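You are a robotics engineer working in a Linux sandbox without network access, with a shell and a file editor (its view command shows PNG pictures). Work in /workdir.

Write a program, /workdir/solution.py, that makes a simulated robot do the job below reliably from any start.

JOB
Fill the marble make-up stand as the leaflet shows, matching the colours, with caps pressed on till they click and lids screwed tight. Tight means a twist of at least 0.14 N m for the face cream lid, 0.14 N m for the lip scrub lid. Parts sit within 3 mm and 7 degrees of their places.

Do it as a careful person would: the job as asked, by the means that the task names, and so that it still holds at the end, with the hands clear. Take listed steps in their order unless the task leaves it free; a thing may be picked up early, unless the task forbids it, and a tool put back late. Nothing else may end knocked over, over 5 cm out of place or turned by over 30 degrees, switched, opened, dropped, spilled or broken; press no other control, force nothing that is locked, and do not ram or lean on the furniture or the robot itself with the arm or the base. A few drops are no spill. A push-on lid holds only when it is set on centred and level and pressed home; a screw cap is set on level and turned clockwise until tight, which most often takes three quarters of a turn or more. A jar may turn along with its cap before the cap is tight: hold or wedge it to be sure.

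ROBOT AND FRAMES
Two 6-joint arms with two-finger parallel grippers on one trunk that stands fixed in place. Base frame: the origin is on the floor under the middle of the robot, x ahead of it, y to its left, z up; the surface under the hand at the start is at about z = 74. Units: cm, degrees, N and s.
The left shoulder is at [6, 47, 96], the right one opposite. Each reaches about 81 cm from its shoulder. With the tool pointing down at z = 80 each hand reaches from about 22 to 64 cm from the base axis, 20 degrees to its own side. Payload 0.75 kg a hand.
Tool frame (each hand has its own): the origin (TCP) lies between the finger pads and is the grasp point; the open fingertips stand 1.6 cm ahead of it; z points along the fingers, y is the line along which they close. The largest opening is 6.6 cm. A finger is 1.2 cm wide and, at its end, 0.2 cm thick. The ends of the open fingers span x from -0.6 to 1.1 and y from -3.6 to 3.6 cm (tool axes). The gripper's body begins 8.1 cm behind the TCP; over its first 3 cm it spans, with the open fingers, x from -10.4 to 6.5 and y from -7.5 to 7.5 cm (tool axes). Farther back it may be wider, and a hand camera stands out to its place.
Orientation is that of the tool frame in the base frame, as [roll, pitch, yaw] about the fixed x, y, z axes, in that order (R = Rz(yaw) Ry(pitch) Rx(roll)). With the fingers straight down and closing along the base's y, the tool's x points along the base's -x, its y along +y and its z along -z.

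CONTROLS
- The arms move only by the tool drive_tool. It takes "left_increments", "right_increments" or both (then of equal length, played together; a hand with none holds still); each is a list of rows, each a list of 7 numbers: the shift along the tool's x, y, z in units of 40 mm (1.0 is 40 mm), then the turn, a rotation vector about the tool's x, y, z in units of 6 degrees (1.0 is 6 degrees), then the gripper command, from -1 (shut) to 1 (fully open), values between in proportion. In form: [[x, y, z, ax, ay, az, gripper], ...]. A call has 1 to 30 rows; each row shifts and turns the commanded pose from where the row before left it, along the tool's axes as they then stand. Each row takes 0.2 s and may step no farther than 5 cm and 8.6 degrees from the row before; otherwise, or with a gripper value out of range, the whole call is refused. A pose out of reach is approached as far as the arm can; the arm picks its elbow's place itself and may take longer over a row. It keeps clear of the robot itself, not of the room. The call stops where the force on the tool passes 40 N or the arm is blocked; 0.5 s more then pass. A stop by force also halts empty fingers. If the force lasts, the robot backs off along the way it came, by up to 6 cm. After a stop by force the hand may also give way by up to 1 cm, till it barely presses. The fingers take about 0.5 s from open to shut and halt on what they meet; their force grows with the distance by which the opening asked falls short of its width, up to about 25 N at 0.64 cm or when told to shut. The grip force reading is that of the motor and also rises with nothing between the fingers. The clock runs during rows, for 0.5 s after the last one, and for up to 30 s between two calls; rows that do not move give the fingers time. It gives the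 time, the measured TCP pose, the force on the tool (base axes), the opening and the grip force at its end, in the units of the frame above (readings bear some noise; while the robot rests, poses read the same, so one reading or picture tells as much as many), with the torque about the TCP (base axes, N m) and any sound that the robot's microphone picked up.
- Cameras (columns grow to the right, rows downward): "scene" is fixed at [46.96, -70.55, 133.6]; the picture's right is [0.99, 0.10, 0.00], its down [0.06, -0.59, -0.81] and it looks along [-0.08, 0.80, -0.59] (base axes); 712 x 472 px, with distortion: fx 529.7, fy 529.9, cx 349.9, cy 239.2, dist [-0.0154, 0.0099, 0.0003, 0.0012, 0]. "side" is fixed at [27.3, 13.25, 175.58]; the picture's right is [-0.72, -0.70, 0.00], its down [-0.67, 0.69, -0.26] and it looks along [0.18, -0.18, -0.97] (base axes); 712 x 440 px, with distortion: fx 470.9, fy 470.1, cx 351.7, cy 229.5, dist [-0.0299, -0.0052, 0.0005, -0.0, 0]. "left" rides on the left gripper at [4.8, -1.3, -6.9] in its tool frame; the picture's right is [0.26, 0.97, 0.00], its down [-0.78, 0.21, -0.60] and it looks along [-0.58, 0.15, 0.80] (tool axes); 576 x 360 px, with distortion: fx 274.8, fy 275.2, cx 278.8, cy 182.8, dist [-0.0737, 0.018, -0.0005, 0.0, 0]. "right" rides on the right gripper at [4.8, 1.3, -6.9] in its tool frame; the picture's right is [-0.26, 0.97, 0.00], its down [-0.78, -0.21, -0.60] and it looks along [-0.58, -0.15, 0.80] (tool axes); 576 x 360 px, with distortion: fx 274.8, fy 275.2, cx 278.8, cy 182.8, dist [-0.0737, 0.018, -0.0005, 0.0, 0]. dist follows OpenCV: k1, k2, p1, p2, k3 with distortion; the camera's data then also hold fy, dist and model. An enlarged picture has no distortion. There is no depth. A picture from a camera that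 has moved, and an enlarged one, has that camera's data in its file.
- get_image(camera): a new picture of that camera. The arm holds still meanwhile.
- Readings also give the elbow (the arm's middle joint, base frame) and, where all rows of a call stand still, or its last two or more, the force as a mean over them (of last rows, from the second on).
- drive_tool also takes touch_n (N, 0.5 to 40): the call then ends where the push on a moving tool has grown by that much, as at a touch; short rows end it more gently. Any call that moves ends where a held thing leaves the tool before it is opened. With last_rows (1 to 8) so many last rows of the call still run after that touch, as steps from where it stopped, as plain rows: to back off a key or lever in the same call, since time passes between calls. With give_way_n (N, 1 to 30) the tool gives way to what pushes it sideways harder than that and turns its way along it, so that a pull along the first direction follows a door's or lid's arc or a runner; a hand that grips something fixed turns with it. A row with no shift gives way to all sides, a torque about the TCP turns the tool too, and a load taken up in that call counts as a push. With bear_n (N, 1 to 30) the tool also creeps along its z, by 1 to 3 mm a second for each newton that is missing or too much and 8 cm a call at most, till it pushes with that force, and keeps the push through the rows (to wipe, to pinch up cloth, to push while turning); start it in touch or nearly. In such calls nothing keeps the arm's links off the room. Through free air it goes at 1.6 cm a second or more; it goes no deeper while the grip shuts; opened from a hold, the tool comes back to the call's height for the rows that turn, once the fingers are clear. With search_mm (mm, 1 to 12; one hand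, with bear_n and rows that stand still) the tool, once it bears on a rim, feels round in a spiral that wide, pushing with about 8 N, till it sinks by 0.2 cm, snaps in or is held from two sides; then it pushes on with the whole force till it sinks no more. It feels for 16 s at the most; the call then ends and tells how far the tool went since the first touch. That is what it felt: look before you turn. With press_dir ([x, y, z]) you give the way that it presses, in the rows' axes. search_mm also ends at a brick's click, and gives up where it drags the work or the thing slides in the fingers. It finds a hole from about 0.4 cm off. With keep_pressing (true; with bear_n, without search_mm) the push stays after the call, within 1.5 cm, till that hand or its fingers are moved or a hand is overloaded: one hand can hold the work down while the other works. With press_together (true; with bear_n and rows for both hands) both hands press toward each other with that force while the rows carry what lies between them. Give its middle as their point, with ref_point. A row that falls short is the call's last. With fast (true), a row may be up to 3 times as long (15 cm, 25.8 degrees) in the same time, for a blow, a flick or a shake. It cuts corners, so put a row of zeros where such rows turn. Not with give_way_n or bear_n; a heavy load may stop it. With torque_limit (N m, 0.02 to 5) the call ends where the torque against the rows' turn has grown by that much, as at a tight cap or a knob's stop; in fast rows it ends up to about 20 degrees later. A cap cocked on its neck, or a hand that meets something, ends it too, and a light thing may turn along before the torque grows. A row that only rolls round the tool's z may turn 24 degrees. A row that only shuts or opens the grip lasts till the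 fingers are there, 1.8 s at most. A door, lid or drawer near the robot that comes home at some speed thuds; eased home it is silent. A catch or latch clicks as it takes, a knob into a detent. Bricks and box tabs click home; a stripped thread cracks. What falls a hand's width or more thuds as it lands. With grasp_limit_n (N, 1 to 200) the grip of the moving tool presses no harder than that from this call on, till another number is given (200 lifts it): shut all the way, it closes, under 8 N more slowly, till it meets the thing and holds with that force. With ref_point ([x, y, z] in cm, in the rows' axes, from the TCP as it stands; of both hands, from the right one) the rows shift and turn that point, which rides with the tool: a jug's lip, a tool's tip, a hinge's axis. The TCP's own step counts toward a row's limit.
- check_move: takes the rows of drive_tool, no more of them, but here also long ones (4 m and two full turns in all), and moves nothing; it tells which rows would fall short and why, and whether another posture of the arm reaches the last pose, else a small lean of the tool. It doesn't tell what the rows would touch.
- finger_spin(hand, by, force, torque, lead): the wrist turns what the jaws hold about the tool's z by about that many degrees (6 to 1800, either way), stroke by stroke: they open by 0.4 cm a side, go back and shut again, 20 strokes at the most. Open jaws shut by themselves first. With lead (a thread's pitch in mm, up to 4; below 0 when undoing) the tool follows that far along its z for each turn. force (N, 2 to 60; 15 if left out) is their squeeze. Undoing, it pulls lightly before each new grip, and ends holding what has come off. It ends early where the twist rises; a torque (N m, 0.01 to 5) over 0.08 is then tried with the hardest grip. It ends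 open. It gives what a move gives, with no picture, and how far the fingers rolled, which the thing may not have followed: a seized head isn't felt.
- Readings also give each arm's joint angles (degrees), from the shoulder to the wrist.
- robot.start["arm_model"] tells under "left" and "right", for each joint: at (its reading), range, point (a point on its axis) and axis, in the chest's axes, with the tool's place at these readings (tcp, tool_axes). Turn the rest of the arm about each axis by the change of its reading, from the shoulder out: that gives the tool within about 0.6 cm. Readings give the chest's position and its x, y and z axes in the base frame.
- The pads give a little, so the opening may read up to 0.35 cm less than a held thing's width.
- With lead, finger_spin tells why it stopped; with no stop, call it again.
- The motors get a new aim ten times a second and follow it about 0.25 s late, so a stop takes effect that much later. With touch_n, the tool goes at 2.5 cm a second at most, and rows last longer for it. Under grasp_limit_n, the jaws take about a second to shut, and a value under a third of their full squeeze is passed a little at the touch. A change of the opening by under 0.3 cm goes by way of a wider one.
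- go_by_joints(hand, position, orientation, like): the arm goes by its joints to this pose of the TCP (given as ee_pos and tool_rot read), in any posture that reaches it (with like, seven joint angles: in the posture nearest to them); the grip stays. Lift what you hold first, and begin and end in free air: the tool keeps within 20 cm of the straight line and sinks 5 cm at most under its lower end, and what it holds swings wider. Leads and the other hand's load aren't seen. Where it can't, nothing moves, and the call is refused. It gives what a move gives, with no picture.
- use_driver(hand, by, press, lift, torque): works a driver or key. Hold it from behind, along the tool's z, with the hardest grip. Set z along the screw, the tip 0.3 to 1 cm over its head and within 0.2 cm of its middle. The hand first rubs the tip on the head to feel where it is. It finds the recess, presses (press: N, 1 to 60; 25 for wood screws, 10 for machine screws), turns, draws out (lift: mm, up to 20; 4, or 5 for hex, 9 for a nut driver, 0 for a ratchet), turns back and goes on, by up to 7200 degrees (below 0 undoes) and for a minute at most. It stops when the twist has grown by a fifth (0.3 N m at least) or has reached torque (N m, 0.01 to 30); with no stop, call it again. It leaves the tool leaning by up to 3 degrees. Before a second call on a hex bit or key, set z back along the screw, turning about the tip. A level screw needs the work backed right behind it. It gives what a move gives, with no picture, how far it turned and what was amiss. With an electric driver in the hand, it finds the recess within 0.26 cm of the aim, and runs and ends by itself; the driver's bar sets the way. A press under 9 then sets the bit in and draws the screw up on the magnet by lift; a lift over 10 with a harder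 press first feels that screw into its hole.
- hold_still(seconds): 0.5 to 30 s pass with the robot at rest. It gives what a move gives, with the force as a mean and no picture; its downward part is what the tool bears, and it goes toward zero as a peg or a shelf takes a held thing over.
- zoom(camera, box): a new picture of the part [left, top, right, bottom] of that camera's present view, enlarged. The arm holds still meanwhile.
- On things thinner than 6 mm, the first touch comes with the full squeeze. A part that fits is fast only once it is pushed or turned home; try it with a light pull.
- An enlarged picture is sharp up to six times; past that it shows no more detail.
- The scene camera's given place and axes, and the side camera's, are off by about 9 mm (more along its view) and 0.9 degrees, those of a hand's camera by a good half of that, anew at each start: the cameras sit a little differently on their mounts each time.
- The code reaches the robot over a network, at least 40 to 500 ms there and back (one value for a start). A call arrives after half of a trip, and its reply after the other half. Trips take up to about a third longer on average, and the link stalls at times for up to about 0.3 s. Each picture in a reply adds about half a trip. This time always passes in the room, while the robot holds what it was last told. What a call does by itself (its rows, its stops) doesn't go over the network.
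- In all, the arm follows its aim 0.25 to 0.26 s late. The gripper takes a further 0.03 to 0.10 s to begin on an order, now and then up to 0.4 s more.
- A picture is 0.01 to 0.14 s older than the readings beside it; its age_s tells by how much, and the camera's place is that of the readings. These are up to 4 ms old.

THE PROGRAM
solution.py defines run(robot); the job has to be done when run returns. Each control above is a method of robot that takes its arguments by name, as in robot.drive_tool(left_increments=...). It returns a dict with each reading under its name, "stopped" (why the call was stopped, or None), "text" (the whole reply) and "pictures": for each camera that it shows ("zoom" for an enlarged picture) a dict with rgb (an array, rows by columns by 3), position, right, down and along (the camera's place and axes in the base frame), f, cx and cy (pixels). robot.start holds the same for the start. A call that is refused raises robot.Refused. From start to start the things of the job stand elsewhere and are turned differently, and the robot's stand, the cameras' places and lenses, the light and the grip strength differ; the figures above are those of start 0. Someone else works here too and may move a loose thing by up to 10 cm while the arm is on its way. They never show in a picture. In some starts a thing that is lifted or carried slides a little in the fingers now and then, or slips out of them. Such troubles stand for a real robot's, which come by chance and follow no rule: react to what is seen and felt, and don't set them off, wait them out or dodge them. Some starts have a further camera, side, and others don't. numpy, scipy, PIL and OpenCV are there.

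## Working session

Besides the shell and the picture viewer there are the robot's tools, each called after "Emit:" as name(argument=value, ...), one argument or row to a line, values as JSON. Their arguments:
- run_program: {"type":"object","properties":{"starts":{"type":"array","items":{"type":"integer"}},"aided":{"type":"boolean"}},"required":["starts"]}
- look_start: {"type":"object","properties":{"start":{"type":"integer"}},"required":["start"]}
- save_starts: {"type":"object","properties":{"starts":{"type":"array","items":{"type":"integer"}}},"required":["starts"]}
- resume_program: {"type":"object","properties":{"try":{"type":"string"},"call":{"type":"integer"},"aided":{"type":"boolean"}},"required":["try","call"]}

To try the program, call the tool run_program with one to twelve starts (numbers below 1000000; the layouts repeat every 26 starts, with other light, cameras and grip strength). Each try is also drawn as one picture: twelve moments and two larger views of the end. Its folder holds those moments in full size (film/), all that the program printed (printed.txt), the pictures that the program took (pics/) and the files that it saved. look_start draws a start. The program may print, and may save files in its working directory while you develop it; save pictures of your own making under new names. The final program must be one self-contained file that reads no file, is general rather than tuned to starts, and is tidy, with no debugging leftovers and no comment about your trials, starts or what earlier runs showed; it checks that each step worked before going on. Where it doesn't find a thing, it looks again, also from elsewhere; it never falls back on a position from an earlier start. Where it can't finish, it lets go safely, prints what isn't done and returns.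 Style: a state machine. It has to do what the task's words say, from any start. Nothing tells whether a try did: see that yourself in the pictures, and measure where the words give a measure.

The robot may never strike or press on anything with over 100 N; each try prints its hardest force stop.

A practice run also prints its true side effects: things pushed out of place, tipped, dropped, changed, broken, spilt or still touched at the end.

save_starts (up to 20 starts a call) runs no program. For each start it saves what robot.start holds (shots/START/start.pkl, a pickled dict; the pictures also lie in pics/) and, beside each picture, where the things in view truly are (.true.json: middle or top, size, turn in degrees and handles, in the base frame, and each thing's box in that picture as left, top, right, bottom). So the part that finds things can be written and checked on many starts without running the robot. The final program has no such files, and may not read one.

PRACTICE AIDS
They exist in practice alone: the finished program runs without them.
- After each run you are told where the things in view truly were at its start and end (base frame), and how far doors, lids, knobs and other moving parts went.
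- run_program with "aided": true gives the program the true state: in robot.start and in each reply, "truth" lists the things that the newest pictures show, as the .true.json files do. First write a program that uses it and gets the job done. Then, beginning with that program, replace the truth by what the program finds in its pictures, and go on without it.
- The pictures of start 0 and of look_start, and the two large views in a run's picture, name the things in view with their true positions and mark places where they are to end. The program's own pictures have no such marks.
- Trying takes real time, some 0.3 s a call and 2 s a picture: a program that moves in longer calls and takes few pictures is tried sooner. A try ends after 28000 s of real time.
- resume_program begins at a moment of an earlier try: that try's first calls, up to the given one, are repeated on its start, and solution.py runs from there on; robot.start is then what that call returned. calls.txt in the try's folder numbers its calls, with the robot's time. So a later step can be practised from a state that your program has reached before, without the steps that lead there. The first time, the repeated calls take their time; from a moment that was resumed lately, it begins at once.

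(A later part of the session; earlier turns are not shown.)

```bash
cd /workdir && cat src/00_head.py src/10_geometry.py src/20_shapes.py src/30_vision.py
```

```text
import itertools
import math
from collections import namedtuple
from enum import Enum, auto

import cv2
import numpy as np
from numpy import radians
from numpy.linalg import norm
from scipy.optimize import least_squares, lsq_linear
from scipy.spatial.transform import Rotation


class Trouble(Exception):
    """A step didn't work out."""


# ------------------------------------------------------------------ geometry

UP = np.array([0.0, 0.0, 1.0])


def rot_x(a):
    c, s = np.cos(a), np.sin(a)
    return np.array([[1, 0, 0], [0, c, -s], [0, s, c]])


def rot_y(a):
    c, s = np.cos(a), np.sin(a)
    return np.array([[c, 0, s], [0, 1, 0], [-s, 0, c]])


def rot_z(a):
    c, s = np.cos(a), np.sin(a)
    return np.array([[c, -s, 0], [s, c, 0], [0, 0, 1]])


def rot_vec(v):
    return cv2.Rodrigues(np.asarray(v, float))[0]


def vec_rot(R):
    return Rotation.from_matrix(R).as_rotvec()


def frame(R=None, p=(0, 0, 0)):
    T = np.eye(4)
    if R is not None:
        T[:3, :3] = R
    T[:3, 3] = p
    return T


def twist(v):
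    """The frame of a shift v[:3] and a rotation vector v[3:]."""
    return frame(rot_vec(v[3:]), v[:3])


def untwist(T):
    return np.r_[T[:3, 3], vec_rot(T[:3, :3])]


def inverse(T):
    return frame(T[:3, :3].T, -T[:3, :3].T @ T[:3, 3])


def apply(T, points):
    return np.asarray(points, float) @ T[:3, :3].T + T[:3, 3]


def shifted(T, d):
    return frame(T[:3, :3], T[:3, 3] + d)


def turned(T, R, about):
    """The frame T after the rotation R about a point."""
    return frame(R @ T[:3, :3], about + R @ (T[:3, 3] - about))


def between(A, B, share):
    turn = vec_rot(B[:3, :3] @ A[:3, :3].T)
    return frame(rot_vec(turn * share) @ A[:3, :3], A[:3, 3] + (B[:3, 3] - A[:3, 3]) * share)


def align(a, b):
    """The smallest rotation that takes the unit vector a to b."""
    axis = np.cross(a, b)
    size = norm(axis)
    return rot_vec(axis / size * np.arctan2(size, a @ b)) if size > 1e-9 else np.eye(3)


def wrap(a, period=2 * np.pi):
    return (a + period / 2) % period - period / 2


def heading(v):
    return np.arctan2(v[1], v[0])


def lean(T):
    """Degrees between the frame's z and the vertical."""
    return np.degrees(np.arccos(np.clip(T[2, 2], -1, 1)))


def standing(x, y, z, yaw=0.0):
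    return frame(rot_z(yaw), (x, y, z))


# -------------------------------------------------------------------- shapes
# A shape is a list of convex pieces, each a cloud of points in the frame of
# the thing: origin in the middle of its foot, z up. Lengths are in cm.

Piece = namedtuple("Piece", "colour points flat edges_above")
ALL_EDGES, NO_EDGES = -math.inf, math.inf

TABLE_Z = 74.0
STAND_HALF = (13.5, 7.5)
STAND_HEIGHT = 3.0
STICK_COLOURS = ("red", "orange", "pink", "purple", "brown")
POT_COLOURS = ("teal", "yellow")


def lathe(colour, profile, edges_above=ALL_EDGES, flat=False, sides=48):
    a = np.linspace(0, 2 * np.pi, sides, endpoint=False)
    rings = [np.c_[r * np.cos(a), r * np.sin(a), np.full(sides, z)] for r, z in profile]
    return Piece(colour, np.vstack(rings), flat, edges_above)


def rounded_box(colour, half, height, radius):
    points = []
    for k in range(4):
        corner = rot_z(k * np.pi / 2)
        for a in np.linspace(0, np.pi / 2, 5):
            for b in np.linspace(0, np.pi / 2, 4):
                x, y = half - radius + radius * np.cos(b) * np.array([np.cos(a), np.sin(a)])
                rise = radius * (1 - np.sin(b))
                points += [corner @ [x, y, rise], corner @ [x, y, height - rise]]
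    return Piece(colour, np.array(points), False, ALL_EDGES)


def label(colour, u, v, width, depth):
    corners = [(u + i * width / 2, v + j * depth / 2, STAND_HEIGHT) for i in (-1, 1) for j in (-1, 1)]
    return Piece(colour, np.array(corners), True, ALL_EDGES)


def shape_of(kind, colour):
    glossy = "glossy " + colour
    if kind == "lipstick":
        return [lathe(glossy, [(0.94, 0), (1, 0.06), (1, 3.1), (0.9, 3.2)]),
                lathe("gold", [(0.74, 3.2), (0.74, 5.2)], NO_EDGES),
                lathe(colour, [(0.58, 5.3), (0.58, 5.55), (0.45, 6.07), (0.15, 6.28)])]
    if kind == "cap":
        return [lathe(glossy, [(1, 0), (1, 3.7), (0.9, 3.8)])]
    if kind == "pot":
        return [rounded_box(colour, 2.1, 2.9, 0.3),
                lathe(colour, [(1.48, 2.9), (1.48, 3.55), (1.35, 3.7)]),
                lathe("grey", [(1.29, 3.71)], flat=True)]
    if kind == "lid":
        return [lathe(colour, [(1.95, 0), (1.95, 1.38), (1.86, 1.48)])]
    return [lathe("black", [(0.98, 0), (1.08, 0.1), (1.08, 3.7)]),
            lathe("gold", [(1.15, 3.7), (1.15, 4.9)], NO_EDGES),
            lathe("brown", [(1.05, 4.9), (1.5, 6.2), (1.65, 7.1), (1.42, 7.8), (0.3, 8.1)])]


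# The stand's places from left to right, seen from the robot: the lipsticks'
# holes and the pots' pockets, each with a coloured label in front of it.
Place = namedtuple("Place", "kind spot label_spot label_size colours")
PLACES = [Place("lipstick", (u, 4.0), (u, 1.6), (2.6, 1.3), STICK_COLOURS) for u in (-10, -5, 0, 5, 10)]
PLACES += [Place("pot", (u, -3.2), (u, -6.4), (4.0, 1.0), POT_COLOURS) for u in (-7.5, 7.5)]
BRUSH_SPOT = (0.0, -3.2)


def stand_shape(colours):
    corners = [(i * STAND_HALF[0], j * STAND_HALF[1], z) for i in (-1, 1) for j in (-1, 1) for z in (0, STAND_HEIGHT)]
    labels = [label(c, *place.label_spot, *place.label_size) for c, place in zip(colours, PLACES) if c]
    return labels + [Piece("grey", np.array(corners), False, STAND_HEIGHT - 0.01)]


# A finger's sections: z, the span of x, and the span of y beyond half the opening.
FINGER = [(1.46, -0.105, 0.88, 0.0, 0.17), (-3.0, -1.72, 1.77, 0.45, 2.15), (-6.0, -3.0, 3.0, 0.7, 3.4),
          (-8.1, -3.0, 3.0, 0.7, 3.4)]


def finger_shape(opening):
    pieces = []
    for side in (1, -1):
        rings = [[(x, side * (opening / 2 + y), z) for x in (x0, x1) for y in (y0, y1)]
                 for z, x0, x1, y0, y1 in FINGER]
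        pieces.append(Piece("black", np.array(rings[0] + rings[1]), False, -2.7))
        pieces.append(Piece("black", np.array(rings[1] + rings[2]), False, NO_EDGES))
    return pieces


# -------------------------------------------------------------------- vision

# Each colour is a streak in the plane (log r/g, log b/g) of a picture balanced
# on the table: its two ends, its width and its range of brightness.
COLOURS = {
    "table": ((-0.10, 0.07), (-0.19, 0.15), 0.06, 42, 200),
    "grey": ((0.00, 0.00), (0.14, -0.11), 0.055, 78, 400),
    "dim": ((0.01, 0.01), (0.14, -0.07), 0.055, 42, 72),
    "black": ((-0.15, 0.12), (0.08, -0.05), 0.07, 1, 40),
    "teal": ((-0.50, 0.00), (-1.80, -0.07), 0.10, 22, 220),
    "purple": ((0.15, 0.42), (0.70, 0.92), 0.11, 22, 170),
    "pink": ((0.36, 0.12), (0.62, 0.18), 0.08, 62, 400),
    "red": ((0.90, 0.06), (2.00, 0.22), 0.13, 35, 250),
    "orange": ((0.63, -0.45), (0.80, -1.10), 0.09, 58, 400),
    "brown": ((0.23, -0.09), (0.46, -0.36), 0.07, 22, 100),
    "yellow": ((0.10, -0.42), (0.24, -1.90), 0.10, 35, 400),
}
# Shiny surfaces mirror their surroundings and so shade into other colours.
BLENDS = {
    "glossy red": {"red": 1, "pink": 0.75, "yellow": -1},
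    "glossy orange": {"orange": 1, "brown": 0.7, "yellow": -1},
    "glossy pink": {"pink": 1, "yellow": -1},
    "glossy purple": {"purple": 1, "yellow": -1},
    "glossy brown": {"brown": 1, "dim": 0.7, "black": 0.5, "yellow": -1},
    "gold": {"yellow": 1, "brown": 0.8, "orange": 0.4, "dim": 0.3},
}
TABLE_RGB = np.array([80.0, 92.0, 104.0])


def table_gain(rgb, former):
    """The gain that gives the blue table its usual colour."""
    gain = former
    for _ in range(2):
        x = rgb[::3, ::3].reshape(-1, 3) * gain
        r, g, b = x.T
        blue = (b > 1.13 * r) & (g > 1.04 * r) & (b > 1.04 * g) & (b > 55) & (g < 1.5 * r)
        if blue.mean() < 0.06:
            break
        gain = gain * TABLE_RGB / np.median(x[blue], axis=0)
    return gain


def colour_maps(rgb):
    logs = np.log(rgb + 8)
    a, b = logs[..., 0] - logs[..., 1], logs[..., 2] - logs[..., 1]
    value = logs.max(axis=2)
    odds = {}
    for name, ((a0, b0), (a1, b1), width, low, high) in COLOURS.items():
        da, db = a1 - a0, b1 - b0
        t = np.clip(((a - a0) * da + (b - b0) * db) / (da * da + db * db), 0, 1)
        far = ((a - a0 - t * da) ** 2 + (b - b0 - t * db) ** 2) / width ** 2
        far += ((value - np.clip(value, math.log(low + 8), math.log(high + 8))) / 0.1) ** 2
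        odds[name] = (1 + far / 6) ** -4
    total = sum(odds.values())
    maps = {name: x / total for name, x in odds.items()}
    for name, blend in BLENDS.items():
        maps[name] = sum(share * maps[colour] for colour, share in blend.items())
    return maps


def sample(image, uv):
    uv = np.asarray(uv, np.float32)
    grid = uv.reshape(-1, uv.shape[-2], 2)
    out = cv2.remap(image, grid, None, cv2.INTER_LINEAR, borderMode=cv2.BORDER_REPLICATE)
    return out.reshape(uv.shape[:-1] + image.shape[2:])


def camera_frame(picture):
    u, _, v = np.linalg.svd(np.c_[picture["right"], picture["down"], picture["along"]])
    return frame(u @ v, picture["position"])


Contour = namedtuple("Contour", "points found normals offered")


class View:
    """A picture without distortion. Poses given to it are in camera axes."""

    def __init__(self, picture, gain):
        rgb = np.asarray(picture["rgb"], np.float32)
        self.gain = table_gain(rgb, gain)
        self.rgb = rgb * self.gain.astype(np.float32)
        self.f = picture["f"]
        self.centre = np.array([picture["cx"], picture["cy"]])
        self.size = np.array(rgb.shape[1::-1])
        self.maps = colour_maps(cv2.GaussianBlur(self.rgb, (0, 0), 0.6))
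        self.clear = np.ones(rgb.shape[:2], np.float32)
        self.pose = self.tool = self.q = self.opening = None

    def project(self, points):
        return points[..., :2] / np.maximum(points[..., 2:], 0.3) * self.f + self.centre

    def rays(self, uv):
        uv = np.atleast_2d(uv)
        return np.c_[(uv - self.centre) / self.f, np.ones(len(uv))]

    def on_level(self, uv, z):
        """Where the rays through pixels meet a level plane, and the area of a pixel there."""
        rays = self.rays(uv) @ self.pose[:3, :3].T
        fall = np.maximum(-rays[:, 2], 1e-3)
        depth = (self.pose[2, 3] - z) / fall
        return self.pose[:3, 3] + rays * depth[:, None], (depth / self.f) ** 2 / fall

    def blobs(self, colour, clear):
        """The middles and the sizes of the patches of a colour."""
        mask = (self.maps[colour] > 0.6) & (clear > 0.5)
        _, _, stats, middles = cv2.connectedComponentsWithStats(mask.astype(np.uint8), connectivity=4)
        keep = np.flatnonzero(stats[1:, cv2.CC_STAT_AREA] >= 8) + 1
        return middles[keep], stats[keep, cv2.CC_STAT_AREA]

    def inside(self, uv, margin=0):
        return np.all((uv >= margin) & (uv <= self.size - 1 - margin), axis=-1)

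    def outline(self, points):
        uv = self.project(points)
        return uv, cv2.convexHull(uv.astype(np.float32), returnPoints=False)[:, 0]

    def cover(self, shape, T, grow=0):
        """The pixels that a shape takes up."""
        mask = np.zeros(self.clear.shape, np.uint8)
        for piece in shape:
            points = apply(T, piece.points)
            points = points[points[:, 2] > 0.5]
            if len(points) > 2:
                uv, hull = self.outline(points)
                cv2.fillConvexPoly(mask, np.round(uv[hull] * 8).astype(np.int32), 1, shift=3)
        if grow:
            mask = cv2.dilate(mask, np.ones((2 * grow + 1,) * 2, np.uint8))
        return mask

    def likeness(self, shape, T, clear):
        """How well the picture shows a shape (0 to 1), and how many of its pixels can be seen."""
        clouds = [apply(T, piece.points) for piece in shape]
        if min(cloud[:, 2].min() for cloud in clouds) < 1:
            return 0.0, 0
        uv = self.project(np.vstack(clouds))
        band = int(max(2, 0.3 * self.f / T[2, 3]))
        low, high = np.floor(uv.min(axis=0)).astype(int) - 2 * band, np.ceil(uv.max(axis=0)).astype(int) + 2 * band
        if np.any(high < 0) or np.any(low >= self.size) or np.any(high - low > 3 * self.size):
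            return 0.0, 0
        paint = np.zeros((high - low)[::-1], np.uint8)
        for k in sorted(range(len(shape)), key=lambda k: -norm(clouds[k].mean(axis=0)) + shape[k].flat):
            points, hull = self.outline(clouds[k])
            cv2.fillConvexPoly(paint, np.round((points[hull] - low) * 8).astype(np.int32), k + 1, shift=3)
        whole = np.count_nonzero(paint)
        around = cv2.dilate(paint, np.ones((2 * band + 1,) * 2, np.uint8)) > 0
        (x0, y0), (x1, y1) = np.maximum(low, 0), np.minimum(high, self.size)
        here = np.s_[y0:y1, x0:x1]
        own = np.s_[y0 - low[1]:y1 - low[1], x0 - low[0]:x1 - low[0]]
        free = clear[here] > 0.5
        paint, around = paint[own] * free, around[own] & free & (paint[own] == 0)
        counts = np.array([np.count_nonzero(paint == k + 1) for k in range(len(shape))])
        if counts.sum() < max(12, 0.4 * whole):
            return 0.0, 0
        fills = [self.maps[p.colour][here][paint == k + 1].sum() / max(1, counts[k]) for k, p in enumerate(shape)]
        colours = {p.colour.split()[-1] for p in shape} - {"gold", "grey", "black"}
        spill = sum(self.maps[colour][here][around].sum() for colour in colours)
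        fill = np.average(fills, weights=np.sqrt(counts))
        return float(fill * counts.sum() / (counts.sum() + 1.5 * spill)), int(counts.sum())

    def rim(self, shape, T, spacing):
        """For each piece: points of its outline, their pixels and outward normals."""
        outlines = [self.outline(apply(T, piece.points)) for piece in shape]
        for k, (piece, (uv, hull)) in enumerate(zip(shape, outlines)):
            if piece.edges_above == NO_EDGES or apply(T, piece.points)[:, 2].min() < 1:
                continue
            after = np.roll(hull, -1)
            sides = uv[after] - uv[hull]
            lengths = norm(sides, axis=1) + 1e-9
            ends = np.cumsum(lengths)
            at = np.linspace(0, ends[-1], int(np.clip(ends[-1] / spacing, 8, 160)), endpoint=False)
            i = np.searchsorted(ends, at, side="right")
            t = 1 - (ends[i] - at) / lengths[i]
            points = piece.points[hull[i]] * (1 - t[:, None]) + piece.points[after[i]] * t[:, None]
            pixels = self.project(apply(T, points))
            normals = np.c_[sides[i, 1], -sides[i, 0]] / lengths[i, None]
            normals *= np.sign(np.sum(normals * (pixels - uv[hull].mean(axis=0)), axis=1))[:, None]
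            keep = self.inside(pixels, 4) & (points[:, 2] > piece.edges_above)
            if len(hull) <= 4:
                keep &= np.minimum(t, 1 - t) * lengths[i] > 1.5
            for j, (other, (uv2, hull2)) in enumerate(zip(shape, outlines)):
                if j != k and not piece.flat and not other.flat:
                    keep &= depth_in(uv2[hull2], pixels + 2 * normals) < -0.5
            if keep.any():
                yield piece, points[keep], pixels[keep], normals[keep]

    def contour(self, shape, T, reach, clear=None, spacing=3.0):
        """Finds the outline of a shape within reach pixels of where T puts it."""
        clear = self.clear if clear is None else clear
        steps = np.arange(-reach - 3, reach + 4)
        kernel = np.zeros((len(steps), 2 * reach + 1), np.float32)
        for k in range(2 * reach + 1):
            kernel[k:k + 3, k], kernel[k + 4:k + 7, k] = 1 / 3, -1 / 3
        fine = np.linspace(-2.5, 2.5, 11)
        out, offered = [(np.zeros((0, 3)), np.zeros((0, 2)), np.zeros((0, 2)))], 0
        for piece, points, pixels, normals in self.rim(shape, T, spacing):
            def line(start, s):
                return start[:, None] + s[None, :, None] * normals[:, None]
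            drop = sample(self.maps[piece.colour], line(pixels, steps)) @ kernel
            best = np.argmax(drop * (1 - 0.3 * (steps[3:-3] / (reach + 1)) ** 2), axis=1)
            good = drop[np.arange(len(best)), best] > 0.4
            found = pixels + (best - reach)[:, None] * normals
            for _ in range(2):
                colours = sample(self.rgb, line(found, fine))
                jump = colours[:, 0] - colours[:, -1]
                contrast = np.sum(jump ** 2, axis=1) + 1e-6
                share = np.einsum("nsc,nc->ns", colours - colours[:, -1:], jump) / contrast[:, None]
                found = found + ((np.clip(share, 0, 1).sum(axis=1) - 0.5) * 0.5 - 2.5)[:, None] * normals
            free = sample(clear, line(pixels, fine)).min(axis=1) > 0.5
            good &= free & (contrast > 150) & self.inside(found, 3)
            good &= sample(clear, line(found, fine)).min(axis=1) > 0.5
            offered += free.sum()
            out.append((points[good], found[good], normals[good]))
        return Contour(*(np.vstack(x) for x in zip(*out)), offered)

    def misfit(self, contour, T):
        return np.sum((self.project(apply(T, contour.points)) - contour.found) * contour.normals, axis=1)


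def depth_in(polygon, uv):
    """How far the points lie inside a convex polygon; negative outside."""
    sides = np.roll(polygon, -1, axis=0) - polygon
    lengths = norm(sides, axis=1)
    polygon, sides = polygon[lengths > 1e-6], sides[lengths > 1e-6] / lengths[lengths > 1e-6, None]
    if len(polygon) < 3:
        return np.full(len(uv), -np.inf)
    inward = np.c_[-sides[:, 1], sides[:, 0]]
    inward *= np.sign(np.sum(inward * (polygon.mean(axis=0) - polygon), axis=1))[:, None]
    return (uv @ inward.T - np.sum(polygon * inward, axis=1)).min(axis=1)


Fit = namedtuple("Fit", "x cov count share")
EDGE_NOISE = 0.5


def fit_contours(items, spread, reaches, mean=None, start=None):
    """Fits parameters to the outlines of shapes; spread is their sigma or covariance beforehand.

    An item is (view, shape, pose in the camera as a function of the parameters, clear mask).
    The fit tells how many outline points agree, and their share of those in view."""
    spread = np.asarray(spread, float)
    prior = np.linalg.inv(spread) if spread.ndim == 2 else np.diag(spread ** -2)
    mean = np.zeros(len(prior)) if mean is None else mean
    x = mean if start is None else start
    for reach in reaches:
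        contours = [view.contour(shape, pose(x), reach, clear) for view, shape, pose, clear in items]

        def misfit(y):
            return np.concatenate([it[0].misfit(c, it[2](y)) for it, c in zip(items, contours)])
        scale = max(0.4, reach / 4)
        for _ in range(3):
            r = misfit(x)
            J = np.array([(misfit(x + 1e-4 * e) - r) / 1e-4 for e in np.eye(len(x))]).T
            weight = 1 / (1 + (r / scale) ** 2) / max(EDGE_NOISE, scale) ** 2
            info = J.T @ (J * weight[:, None]) + prior
            x = x - np.linalg.solve(info, J.T @ (weight * r) + prior @ (x - mean))
    count = int(np.sum(np.abs(misfit(x)) < max(1.0, reaches[-1] / 2)))
    return Fit(x, np.linalg.inv(info), count, count / max(1, sum(c.offered for c in contours)))


def agreement(items, x):
    """The share of the items' outlines that lies where the parameters put it; None where little is in view."""
    count = offered = 0
    for view, shape, pose, clear in items:
        contour = view.contour(shape, pose(x), 3, clear)
        count += np.sum(np.abs(view.misfit(contour, pose(x))) < 1.5)
        offered += contour.offered
    return count / offered if offered > 20 else None


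def squeezed(T, share):
    """A round thing's pose in the camera, made slimmer: its glossy flanks mirror what lies behind."""
    across = np.cross(T[:3, 2], T[:3, 3])
    across /= norm(across) + 1e-9
    return frame(T[:3, :3] - share * np.outer(across, across @ T[:3, :3]), T[:3, 3])
```

```bash
cd /workdir && cat src/40_kinematics.py src/50_arm.py src/55_stand.py
```

```text
# ---------------------------------------------------------------- kinematics
# Joints: base yaw, shoulder, elbow, forearm roll, wrist pitch, wrist roll.

UPPER_ARM, FOREARM, HAND = math.hypot(30, 5.955), 30.0, 19.97
ELBOW_SET = math.atan2(5.955, 30)
JOINT_LOW = radians([-150, -90, 24, -150, 12, -165])
JOINT_HIGH = radians([150, 67, 165, 150, 120, 165])


def forward(shoulder, q):
    turret = rot_z(q[0])
    forearm = turret @ rot_y(q[1] + q[2])
    wrist = shoulder + turret @ rot_y(q[1] + ELBOW_SET)[:, 2] * UPPER_ARM + forearm[:, 2] * FOREARM
    R = forearm @ rot_z(q[3]) @ rot_y(q[4]) @ rot_z(q[5])
    return frame(R, wrist + HAND * R[:, 2])


def backward(shoulder, T):
    """Joint angles for a tool pose; out of reach, the arm comes out straight."""
    w = T[:3, 3] - HAND * T[:3, 2] - shoulder
    span = norm(w)
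    bend = math.acos(min(1.0, (span ** 2 - UPPER_ARM ** 2 - FOREARM ** 2) / (2 * UPPER_ARM * FOREARM)))
    upper = math.acos(w[2] / span) - math.atan2(FOREARM * math.sin(bend), UPPER_ARM + FOREARM * math.cos(bend))
    yaw = heading(w)
    M = (rot_z(yaw) @ rot_y(upper + bend)).T @ T[:3, :3]
    return np.array([yaw, upper - ELBOW_SET, bend + ELBOW_SET, math.atan2(M[1, 2], M[0, 2]),
                     math.acos(np.clip(M[2, 2], -1, 1)), math.atan2(M[2, 1], -M[2, 0])])


def gravity_load(q):
    """The weight's torque on each joint, as a share of the largest."""
    upper, fore = math.sin(q[1] + ELBOW_SET), math.sin(q[1] + q[2])
    wrist = rot_y(q[1] + q[2]) @ rot_z(q[3])
    hand = wrist @ rot_y(q[4])[:, 2]
    return np.array([0, 0.82 * upper + 0.45 * fore + 0.09 * hand[0], 0.9 * fore + 0.18 * hand[0],
                     -fore * hand[1], wrist[1, 1] * hand[0] - wrist[0, 1] * hand[1], 0])


def joint_margin(q):
    """Degrees to the nearest end of the joints' working ranges."""
    return math.degrees(min((q - JOINT_LOW).min(), (JOINT_HIGH - q).min()))


def tool_axes(azimuth, tilt):
    """Fingers that point down, tilted towards an azimuth, and close level."""
    return rot_z(azimuth) @ rot_y(-tilt) @ np.diag([-1.0, 1.0, -1.0])


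def read_pose(reply, side):
    R = Rotation.from_euler("xyz", reply[side + "_tool_rot"], degrees=True).as_matrix()
    return frame(R, reply[side + "_ee_pos"])


# ---------------------------------------------------------------------- arms

# What the readings may be off by: the joints' zeros, their sag under the arm's
# weight, the shoulder's place and the hand camera's seat.
ERROR_SIGMA = np.r_[[0.03] * 6, [0.007] * 4, [0.1] * 3, 0.5, 0.5, 1.0, [0.01] * 3]
# How far the command must lead a joint before friction lets it follow.
PLAY = radians([0.22, 0.65, 0.08, 0, 0, 0])
# How freely each joint may be used for steering.
STEERING = radians([1, 0.15, 0.4, 1, 1, 1])
FREE_PUSH = 4.5     # friction alone reads as up to this upward force
WIDEST = 6.6
WHOLE_PICTURE = (0, 0, 576, 360)
SIGHT = rot_y(radians(-16)) @ UP


class Arm:
    """An arm: its readings, where its hand truly is, and how to move it."""

    def __init__(self, robot, side):
        self.robot, self.side = robot, side
        self.sign = 1 if side == "left" else -1
        self.shoulder = np.add(robot.start["chest position"], robot.start["arm_model"][side]["point"][1])
        picture = robot.start["pictures"][side]
        self.seat = inverse(read_pose(robot.start, side)) @ camera_frame(picture)
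        self.focal, self.principal = 0.97 * picture["f"], np.array([picture["cx"], picture["cy"]])
        self.errors = np.zeros(len(ERROR_SIGMA))
        self.base = np.eye(4)
        self.gain = np.ones(3)
        self.lag, self.strain = np.zeros(6), np.zeros(6)
        self.grip = WIDEST
        self.heard = ""
        self.read(robot.start)

    def read(self, reply):
        self.reply = reply
        self.q = backward(self.shoulder, read_pose(reply, self.side))
        self.opening = reply[self.side + "_opening"]
        self.push = reply[self.side + "_contact_force"][2]
        self.roll_torque = -read_pose(reply, self.side)[:3, 2] @ reply[self.side + "_torque"]

    def pose_at(self, q, errors=None):
        e = self.errors if errors is None else errors
        return self.base @ forward(self.shoulder + e[10:13], q + e[:6] + np.r_[0, e[6:10], 0] * gravity_load(q))

    def mount(self, errors=None):
        return self.seat @ twist((self.errors if errors is None else errors)[13:19])

    def joints_for(self, T):
        e = self.errors
        q = backward(self.shoulder + e[10:13], inverse(self.base) @ T) - e[:6]
        return q - np.r_[0, e[6:10], 0] * gravity_load(q)

    def margin(self, T):
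        return joint_margin(self.joints_for(T))

    @property
    def pose(self):
        return self.pose_at(self.q)

    def bearing(self, point):
        return heading(point - self.shoulder)

    def gaze(self, target, swing, tilt, distance, roll=0.0):
        """The tool pose that shows a point clear of the fingers. Angles in degrees."""
        azimuth = self.bearing(target) + self.sign * radians(swing)
        R = tool_axes(azimuth, radians(tilt)) @ rot_z(self.sign * radians(roll))
        return frame(R, target - R @ (SIGHT * distance + self.seat[:3, 3]))

    def reachable_gaze(self, target, swing, tilt, distance, roll=0.0, lowest=TABLE_Z + 14):
        """The gaze nearest to the one asked for that the arm can take up, high enough over the table."""
        changes = itertools.product((0, 5, 10, 15, 20, 30, 40), (0, 3, 6, 10, 15), (1, 0.6, 0.3))
        for more_tilt, farther, share in sorted(changes, key=lambda c: c[0] + 2 * c[1] - 30 * c[2]):
            T = self.gaze(target, swing * share, min(tilt + more_tilt, 55), distance + farther, roll)
            if self.margin(T) > 2 and T[2, 3] > lowest:
                return T
        return None

    def box_around(self, point, radius):
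        """The part of the picture that shows so many cm around a point."""
        local = apply(inverse(self.pose @ self.mount()), point)
        size = np.array(WHOLE_PICTURE[2:]) / 2
        half = size * np.clip(self.focal * radius / local[2] / size[1], 0.2, 1)
        middle = np.clip(self.principal + self.focal * local[:2] / local[2], half, 2 * size - half)
        return (*(middle - half), *(middle + half))

    def look(self, box=WHOLE_PICTURE):
        picture = self.robot.zoom(camera=self.side, box=[float(b) for b in box])["pictures"]["zoom"]
        view = View(picture, self.gain)
        self.gain = view.gain
        view.q = backward(self.shoulder, camera_frame(picture) @ inverse(self.seat))
        view.opening = self.opening
        self.register(view)
        return view

    def register(self, view):
        """Gives a view of this hand's camera its place, and masks the fingers out."""
        view.tool = self.pose_at(view.q)
        view.pose = view.tool @ self.mount()
        fingers = view.cover(finger_shape(view.opening), inverse(self.mount()), grow=int(view.f / 90))
        view.clear = 1 - fingers.astype(np.float32)

    def drive(self, path, still=0):
        """Leads the arm through joint readings, with each command ahead by the joints' play."""
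        before, T = self.q, forward(self.shoulder, self.q + self.lag)
        grip = float(np.clip(2 * self.grip / WIDEST - 1, -1, 1))
        rows = []
        for q in path:
            self.lag = np.where(np.abs(q - before) > 1e-4, np.sign(q - before) * PLAY, self.lag)
            before, aim = q, forward(self.shoulder, q + self.lag)
            whole = untwist(inverse(T) @ aim)
            for left in range(int(max(norm(whole[:3]) / 4.5, norm(whole[3:]) / radians(8))) + 1, 0, -1):
                step = untwist(inverse(T) @ aim) / left
                rows.append([*map(float, step[:3] / 4), *map(float, np.degrees(step[3:]) / 6), grip])
                T = T @ twist(step)
        rows += [[0.0] * 6 + [grip]] * still
        for i in range(0, len(rows), 30):
            reply = self.robot.drive_tool(**{self.side + "_increments": rows[i:i + 30]})
            self.read(reply)
            self.heard += str(reply.get("heard", ""))
            if reply["stopped"]:
                self.lag, self.strain = np.zeros(6), np.zeros(6)
                raise Trouble(reply["stopped"])

    def travel(self, T):
        """Moves by the joints, on a way that doesn't sag below its ends."""
        start, goal = self.pose, self.joints_for(T)
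        turn = np.degrees(np.abs(goal - self.q).max())
        count = int(max(norm(T[:3, 3] - start[:3, 3]) / 2.2, turn / 2.6)) + 2
        path = []
        for share in (1 - np.cos(np.linspace(0, np.pi, count + 1)[1:])) / 2:
            P = self.pose_at(self.q + share * (goal - self.q))
            P[2, 3] = max(P[2, 3], start[2, 3] + share * (T[2, 3] - start[2, 3]))
            path.append(self.joints_for(P))
        self.drive(path)

    def slide(self, T):
        """Moves in a straight line."""
        start = self.pose
        move = untwist(inverse(start) @ T)
        count = int(max(norm(move[:3]), np.degrees(norm(move[3:])) / 4)) + 1
        self.drive([self.joints_for(between(start, T, (i + 1) / count)) for i in range(count)])

    def swing(self, centre, degrees):
        """Turns the hand about the vertical through a point."""
        start, count = self.pose, int(abs(degrees) / 4) + 1
        angles = np.linspace(0, radians(degrees), count + 1)[1:]
        self.drive([self.joints_for(turned(start, rot_z(a), centre)) for a in angles], still=1)

    def jacobian(self, point):
        """How a point of the hand shifts, and how the hand turns, with each joint."""
        P = self.pose
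        moved = [self.pose_at(self.q + 1e-4 * e) for e in np.eye(6)]
        return np.array([np.r_[apply(M, point) - apply(P, point), vec_rot(M[:3, :3] @ P[:3, :3].T)] for M in moved]).T / 1e-4

    def nudge(self, T, point, drop, slack=0.0):
        """One step down, which also steers a point of the hand over its place in the pose T.

        The shoulder has much play, so it is never turned back; the wrist makes up for it."""
        J, miss = self.jacobian(point), -self.offset(T, point)[:2]
        miss *= 0.55 * np.clip(1 - slack / (norm(miss) + 1e-9), 0, 1)
        turn = 0.5 * vec_rot(T[:3, :3] @ self.pose[:3, :3].T)
        weights = 1 / np.r_[0.01, 0.01, 0.03, [radians(0.5)] * 3]
        plain = np.linalg.solve(J, [0, 0, -drop, 0, 0, 0])
        damping = 1 / STEERING
        low = np.r_[-np.inf, 0, [-np.inf] * 4]
        step = lsq_linear(np.vstack([J * weights[:, None], np.diag(damping)]),
                          np.r_[np.r_[miss, -drop, turn] * weights, plain * damping], (low, np.inf)).x
        aim = self.q + step
        self.drive([aim - step / 2, aim])
        self.strain = (self.strain + aim - self.q) * (self.push > FREE_PUSH)

    def offset(self, T, point):
        return apply(self.pose, point) - apply(T, point)

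    def lower(self, T, point, height=0.0, force=6.5, slack=0.0):
        """Steps down till a point of the hand is so high over its place in T, or till the hand bears with a force."""
        for _ in range(70):
            left = self.offset(T, point)[2] - height
            if left < 0.1:
                return True
            if self.push > force:
                break
            self.nudge(T, point, min(0.3, 0.75 * left), slack)
        return False

    def centre(self, T, point, within, lowest):
        """Steers sideways, till the point is well over its place or has sunk too low for that."""
        for _ in range(6):
            d = self.offset(T, point)
            if norm(d[:2]) < within or d[2] < lowest:
                break
            self.nudge(T, point, 0.0)

    def ease_off(self):
        """Takes back what the command has run ahead of a hand that bears on something."""
        if self.strain.any():
            self.drive([self.q - share * self.strain for share in (0.3, 0.6, 0.8)])
        self.strain = np.zeros(6)

    def open_to(self, width):
        self.grip = width
        self.drive([], still=5)

    def holds_something(self):
        return self.grip == 0 and self.opening > 0.5

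    def clicked(self):
        return "snap" in self.heard or "click" in self.heard


# ----------------------------------------------------------------- the stand

# Ways to look at the stand for measuring an arm: swing, tilt, distance, roll,
# and how far to the arm's own side of the stand's middle it aims.
MEASURING_VIEWS = [(20, 15, 22, -30, 0), (0, 15, 20, 30, 5), (-20, 30, 35, 0, 5), (-40, 45, 30, -30, 5),
                   (-20, 45, 27, 30, -5), (20, 45, 27, 0, -5), (40, 45, 27, 30, 5), (60, 15, 20, -30, 5),
                   (60, 15, 30, 30, 0), (20, 30, 22, 0, 0)]


def match_labels(view, allowed):
    """Picks the stand's labels out of the coloured patches: {place: (colour, pixel)} and the stand's pose."""
    colours, pixels, spots = [], [], []
    for colour in STICK_COLOURS + POT_COLOURS:
        middles, sizes = view.blobs(colour, view.clear)
        points, areas = view.on_level(middles, TABLE_Z + STAND_HEIGHT)
        for middle, point, area in zip(middles, points, sizes * areas):
            if 1.2 < area < 7:
                colours.append(colour)
                pixels.append(middle)
                spots.append(complex(*point[:2]))
    spots = np.array(spots)
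    model = np.array([complex(*place.label_spot) for place in PLACES])
    barred = np.array([[0 if c in choice else 99 for c in colours] for choice in allowed])
    best = (0, {}, None)
    for i, j in itertools.combinations(range(len(PLACES)), 2):
        for a, b in itertools.product(np.flatnonzero(barred[i] == 0), np.flatnonzero(barred[j] == 0)):
            factor = (spots[b] - spots[a]) / (model[j] - model[i])
            if not 0.8 < abs(factor) < 1.25:
                continue
            origin = spots[a] - factor * model[i]
            gaps = np.abs((origin + factor * model)[:, None] - spots) + barred
            found = {k: (colours[n], pixels[n]) for k, n in enumerate(gaps.argmin(axis=1)) if gaps[k, n] < 1.3}
            score = len({c for c, _ in found.values()}) - np.minimum(gaps.min(axis=1), 1.3).mean() / 2
            if score > best[0]:
                best = (score, found, standing(origin.real, origin.imag, TABLE_Z, np.angle(factor)))
    return best[1:]


def read_labels(views, stand):
    """The colour of each place's label."""
    votes = np.zeros((len(PLACES), len(COLOURS)))
    names = list(COLOURS)
    for view in views:
        points = apply(inverse(view.pose) @ stand, [(*place.label_spot, STAND_HEIGHT) for place in PLACES])
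        uv = view.project(points)
        seen = view.inside(uv) * sample(view.clear, uv)
        votes += seen[:, None] * np.array([sample(view.maps[name], uv) for name in names]).T
    orders = (a + b for a in itertools.permutations(STICK_COLOURS) for b in itertools.permutations(POT_COLOURS))
    return max(orders, key=lambda order: sum(votes[k, names.index(colour)] for k, colour in enumerate(order)))


class Gauge:
    """Finds an arm's errors from what its camera sees of its fingers and of the stand."""

    SIGMA = np.r_[ERROR_SIGMA, 3.0, 3.0, 0.2]

    def __init__(self, arm):
        self.arm = arm
        self.x, self.cov = np.zeros(len(self.SIGMA)), np.diag(self.SIGMA ** 2)
        self.items, self.views = [], []
        self.guess = self.shape = None

    def stand(self, x):
        return self.guess @ standing(x[-3], x[-2], 0, x[-1])

    def seen_from(self, view):
        return lambda x: inverse(self.arm.pose_at(view.q, x) @ self.arm.mount(x)) @ self.stand(x)

    def adopt(self, fit, items):
        self.x, self.cov = fit.x, 4 * fit.cov
        self.items += items
        self.arm.errors = fit.x[:len(ERROR_SIGMA)]

    def add_fingers(self, views):
        items = [(v, finger_shape(v.opening), lambda x: inverse(self.arm.mount(x)), np.ones_like(v.clear))
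                 for v in views]
        fit = fit_contours(items, self.SIGMA, (32, 20, 12, 6, 3, 2))
        if fit.share < 0.5:
            return False
        self.adopt(fit, items)
        self.cov = np.diag(self.SIGMA ** 2)
        self.cov[13:19, 13:19] = 4 * fit.cov[13:19, 13:19]
        return True

    def add_first(self, view, colours):
        """Finds the stand by its labels; their colours may be known or not."""
        found, self.guess = match_labels(view, [[c] for c in colours] if colours else [p.colours for p in PLACES])
        if len(found) < 5:
            return False
        self.shape = stand_shape(colours or [found[k][0] if k in found else None for k in range(len(PLACES))])
        points = np.array([(*PLACES[k].label_spot, STAND_HEIGHT) for k in found])
        pixels = np.array([pixel for _, pixel in found.values()])
        pose, firm = self.seen_from(view), np.linalg.cholesky(np.linalg.inv(self.cov)).T

        def miss(x):
            return np.r_[(view.project(apply(pose(x), points)) - pixels).ravel(), firm @ (x - self.x)]
        return self.add(view, (5, 3, 2), least_squares(miss, self.x, loss="soft_l1").x)

    def add(self, view, reaches=(16, 9, 5, 3, 2), start=None):
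        item = (view, self.shape, self.seen_from(view), view.clear)
        fit = fit_contours([item], self.cov, reaches, self.x, start)
        if fit.count < 40 or fit.share < 0.5:
            return False
        self.adopt(fit, [item])
        self.views.append(view)
        if len(self.views) in (3, 6):
            self.refit()
        return True

    def refit(self):
        self.adopt(fit_contours(self.items, self.SIGMA, (3, 2), start=self.x), [])
```

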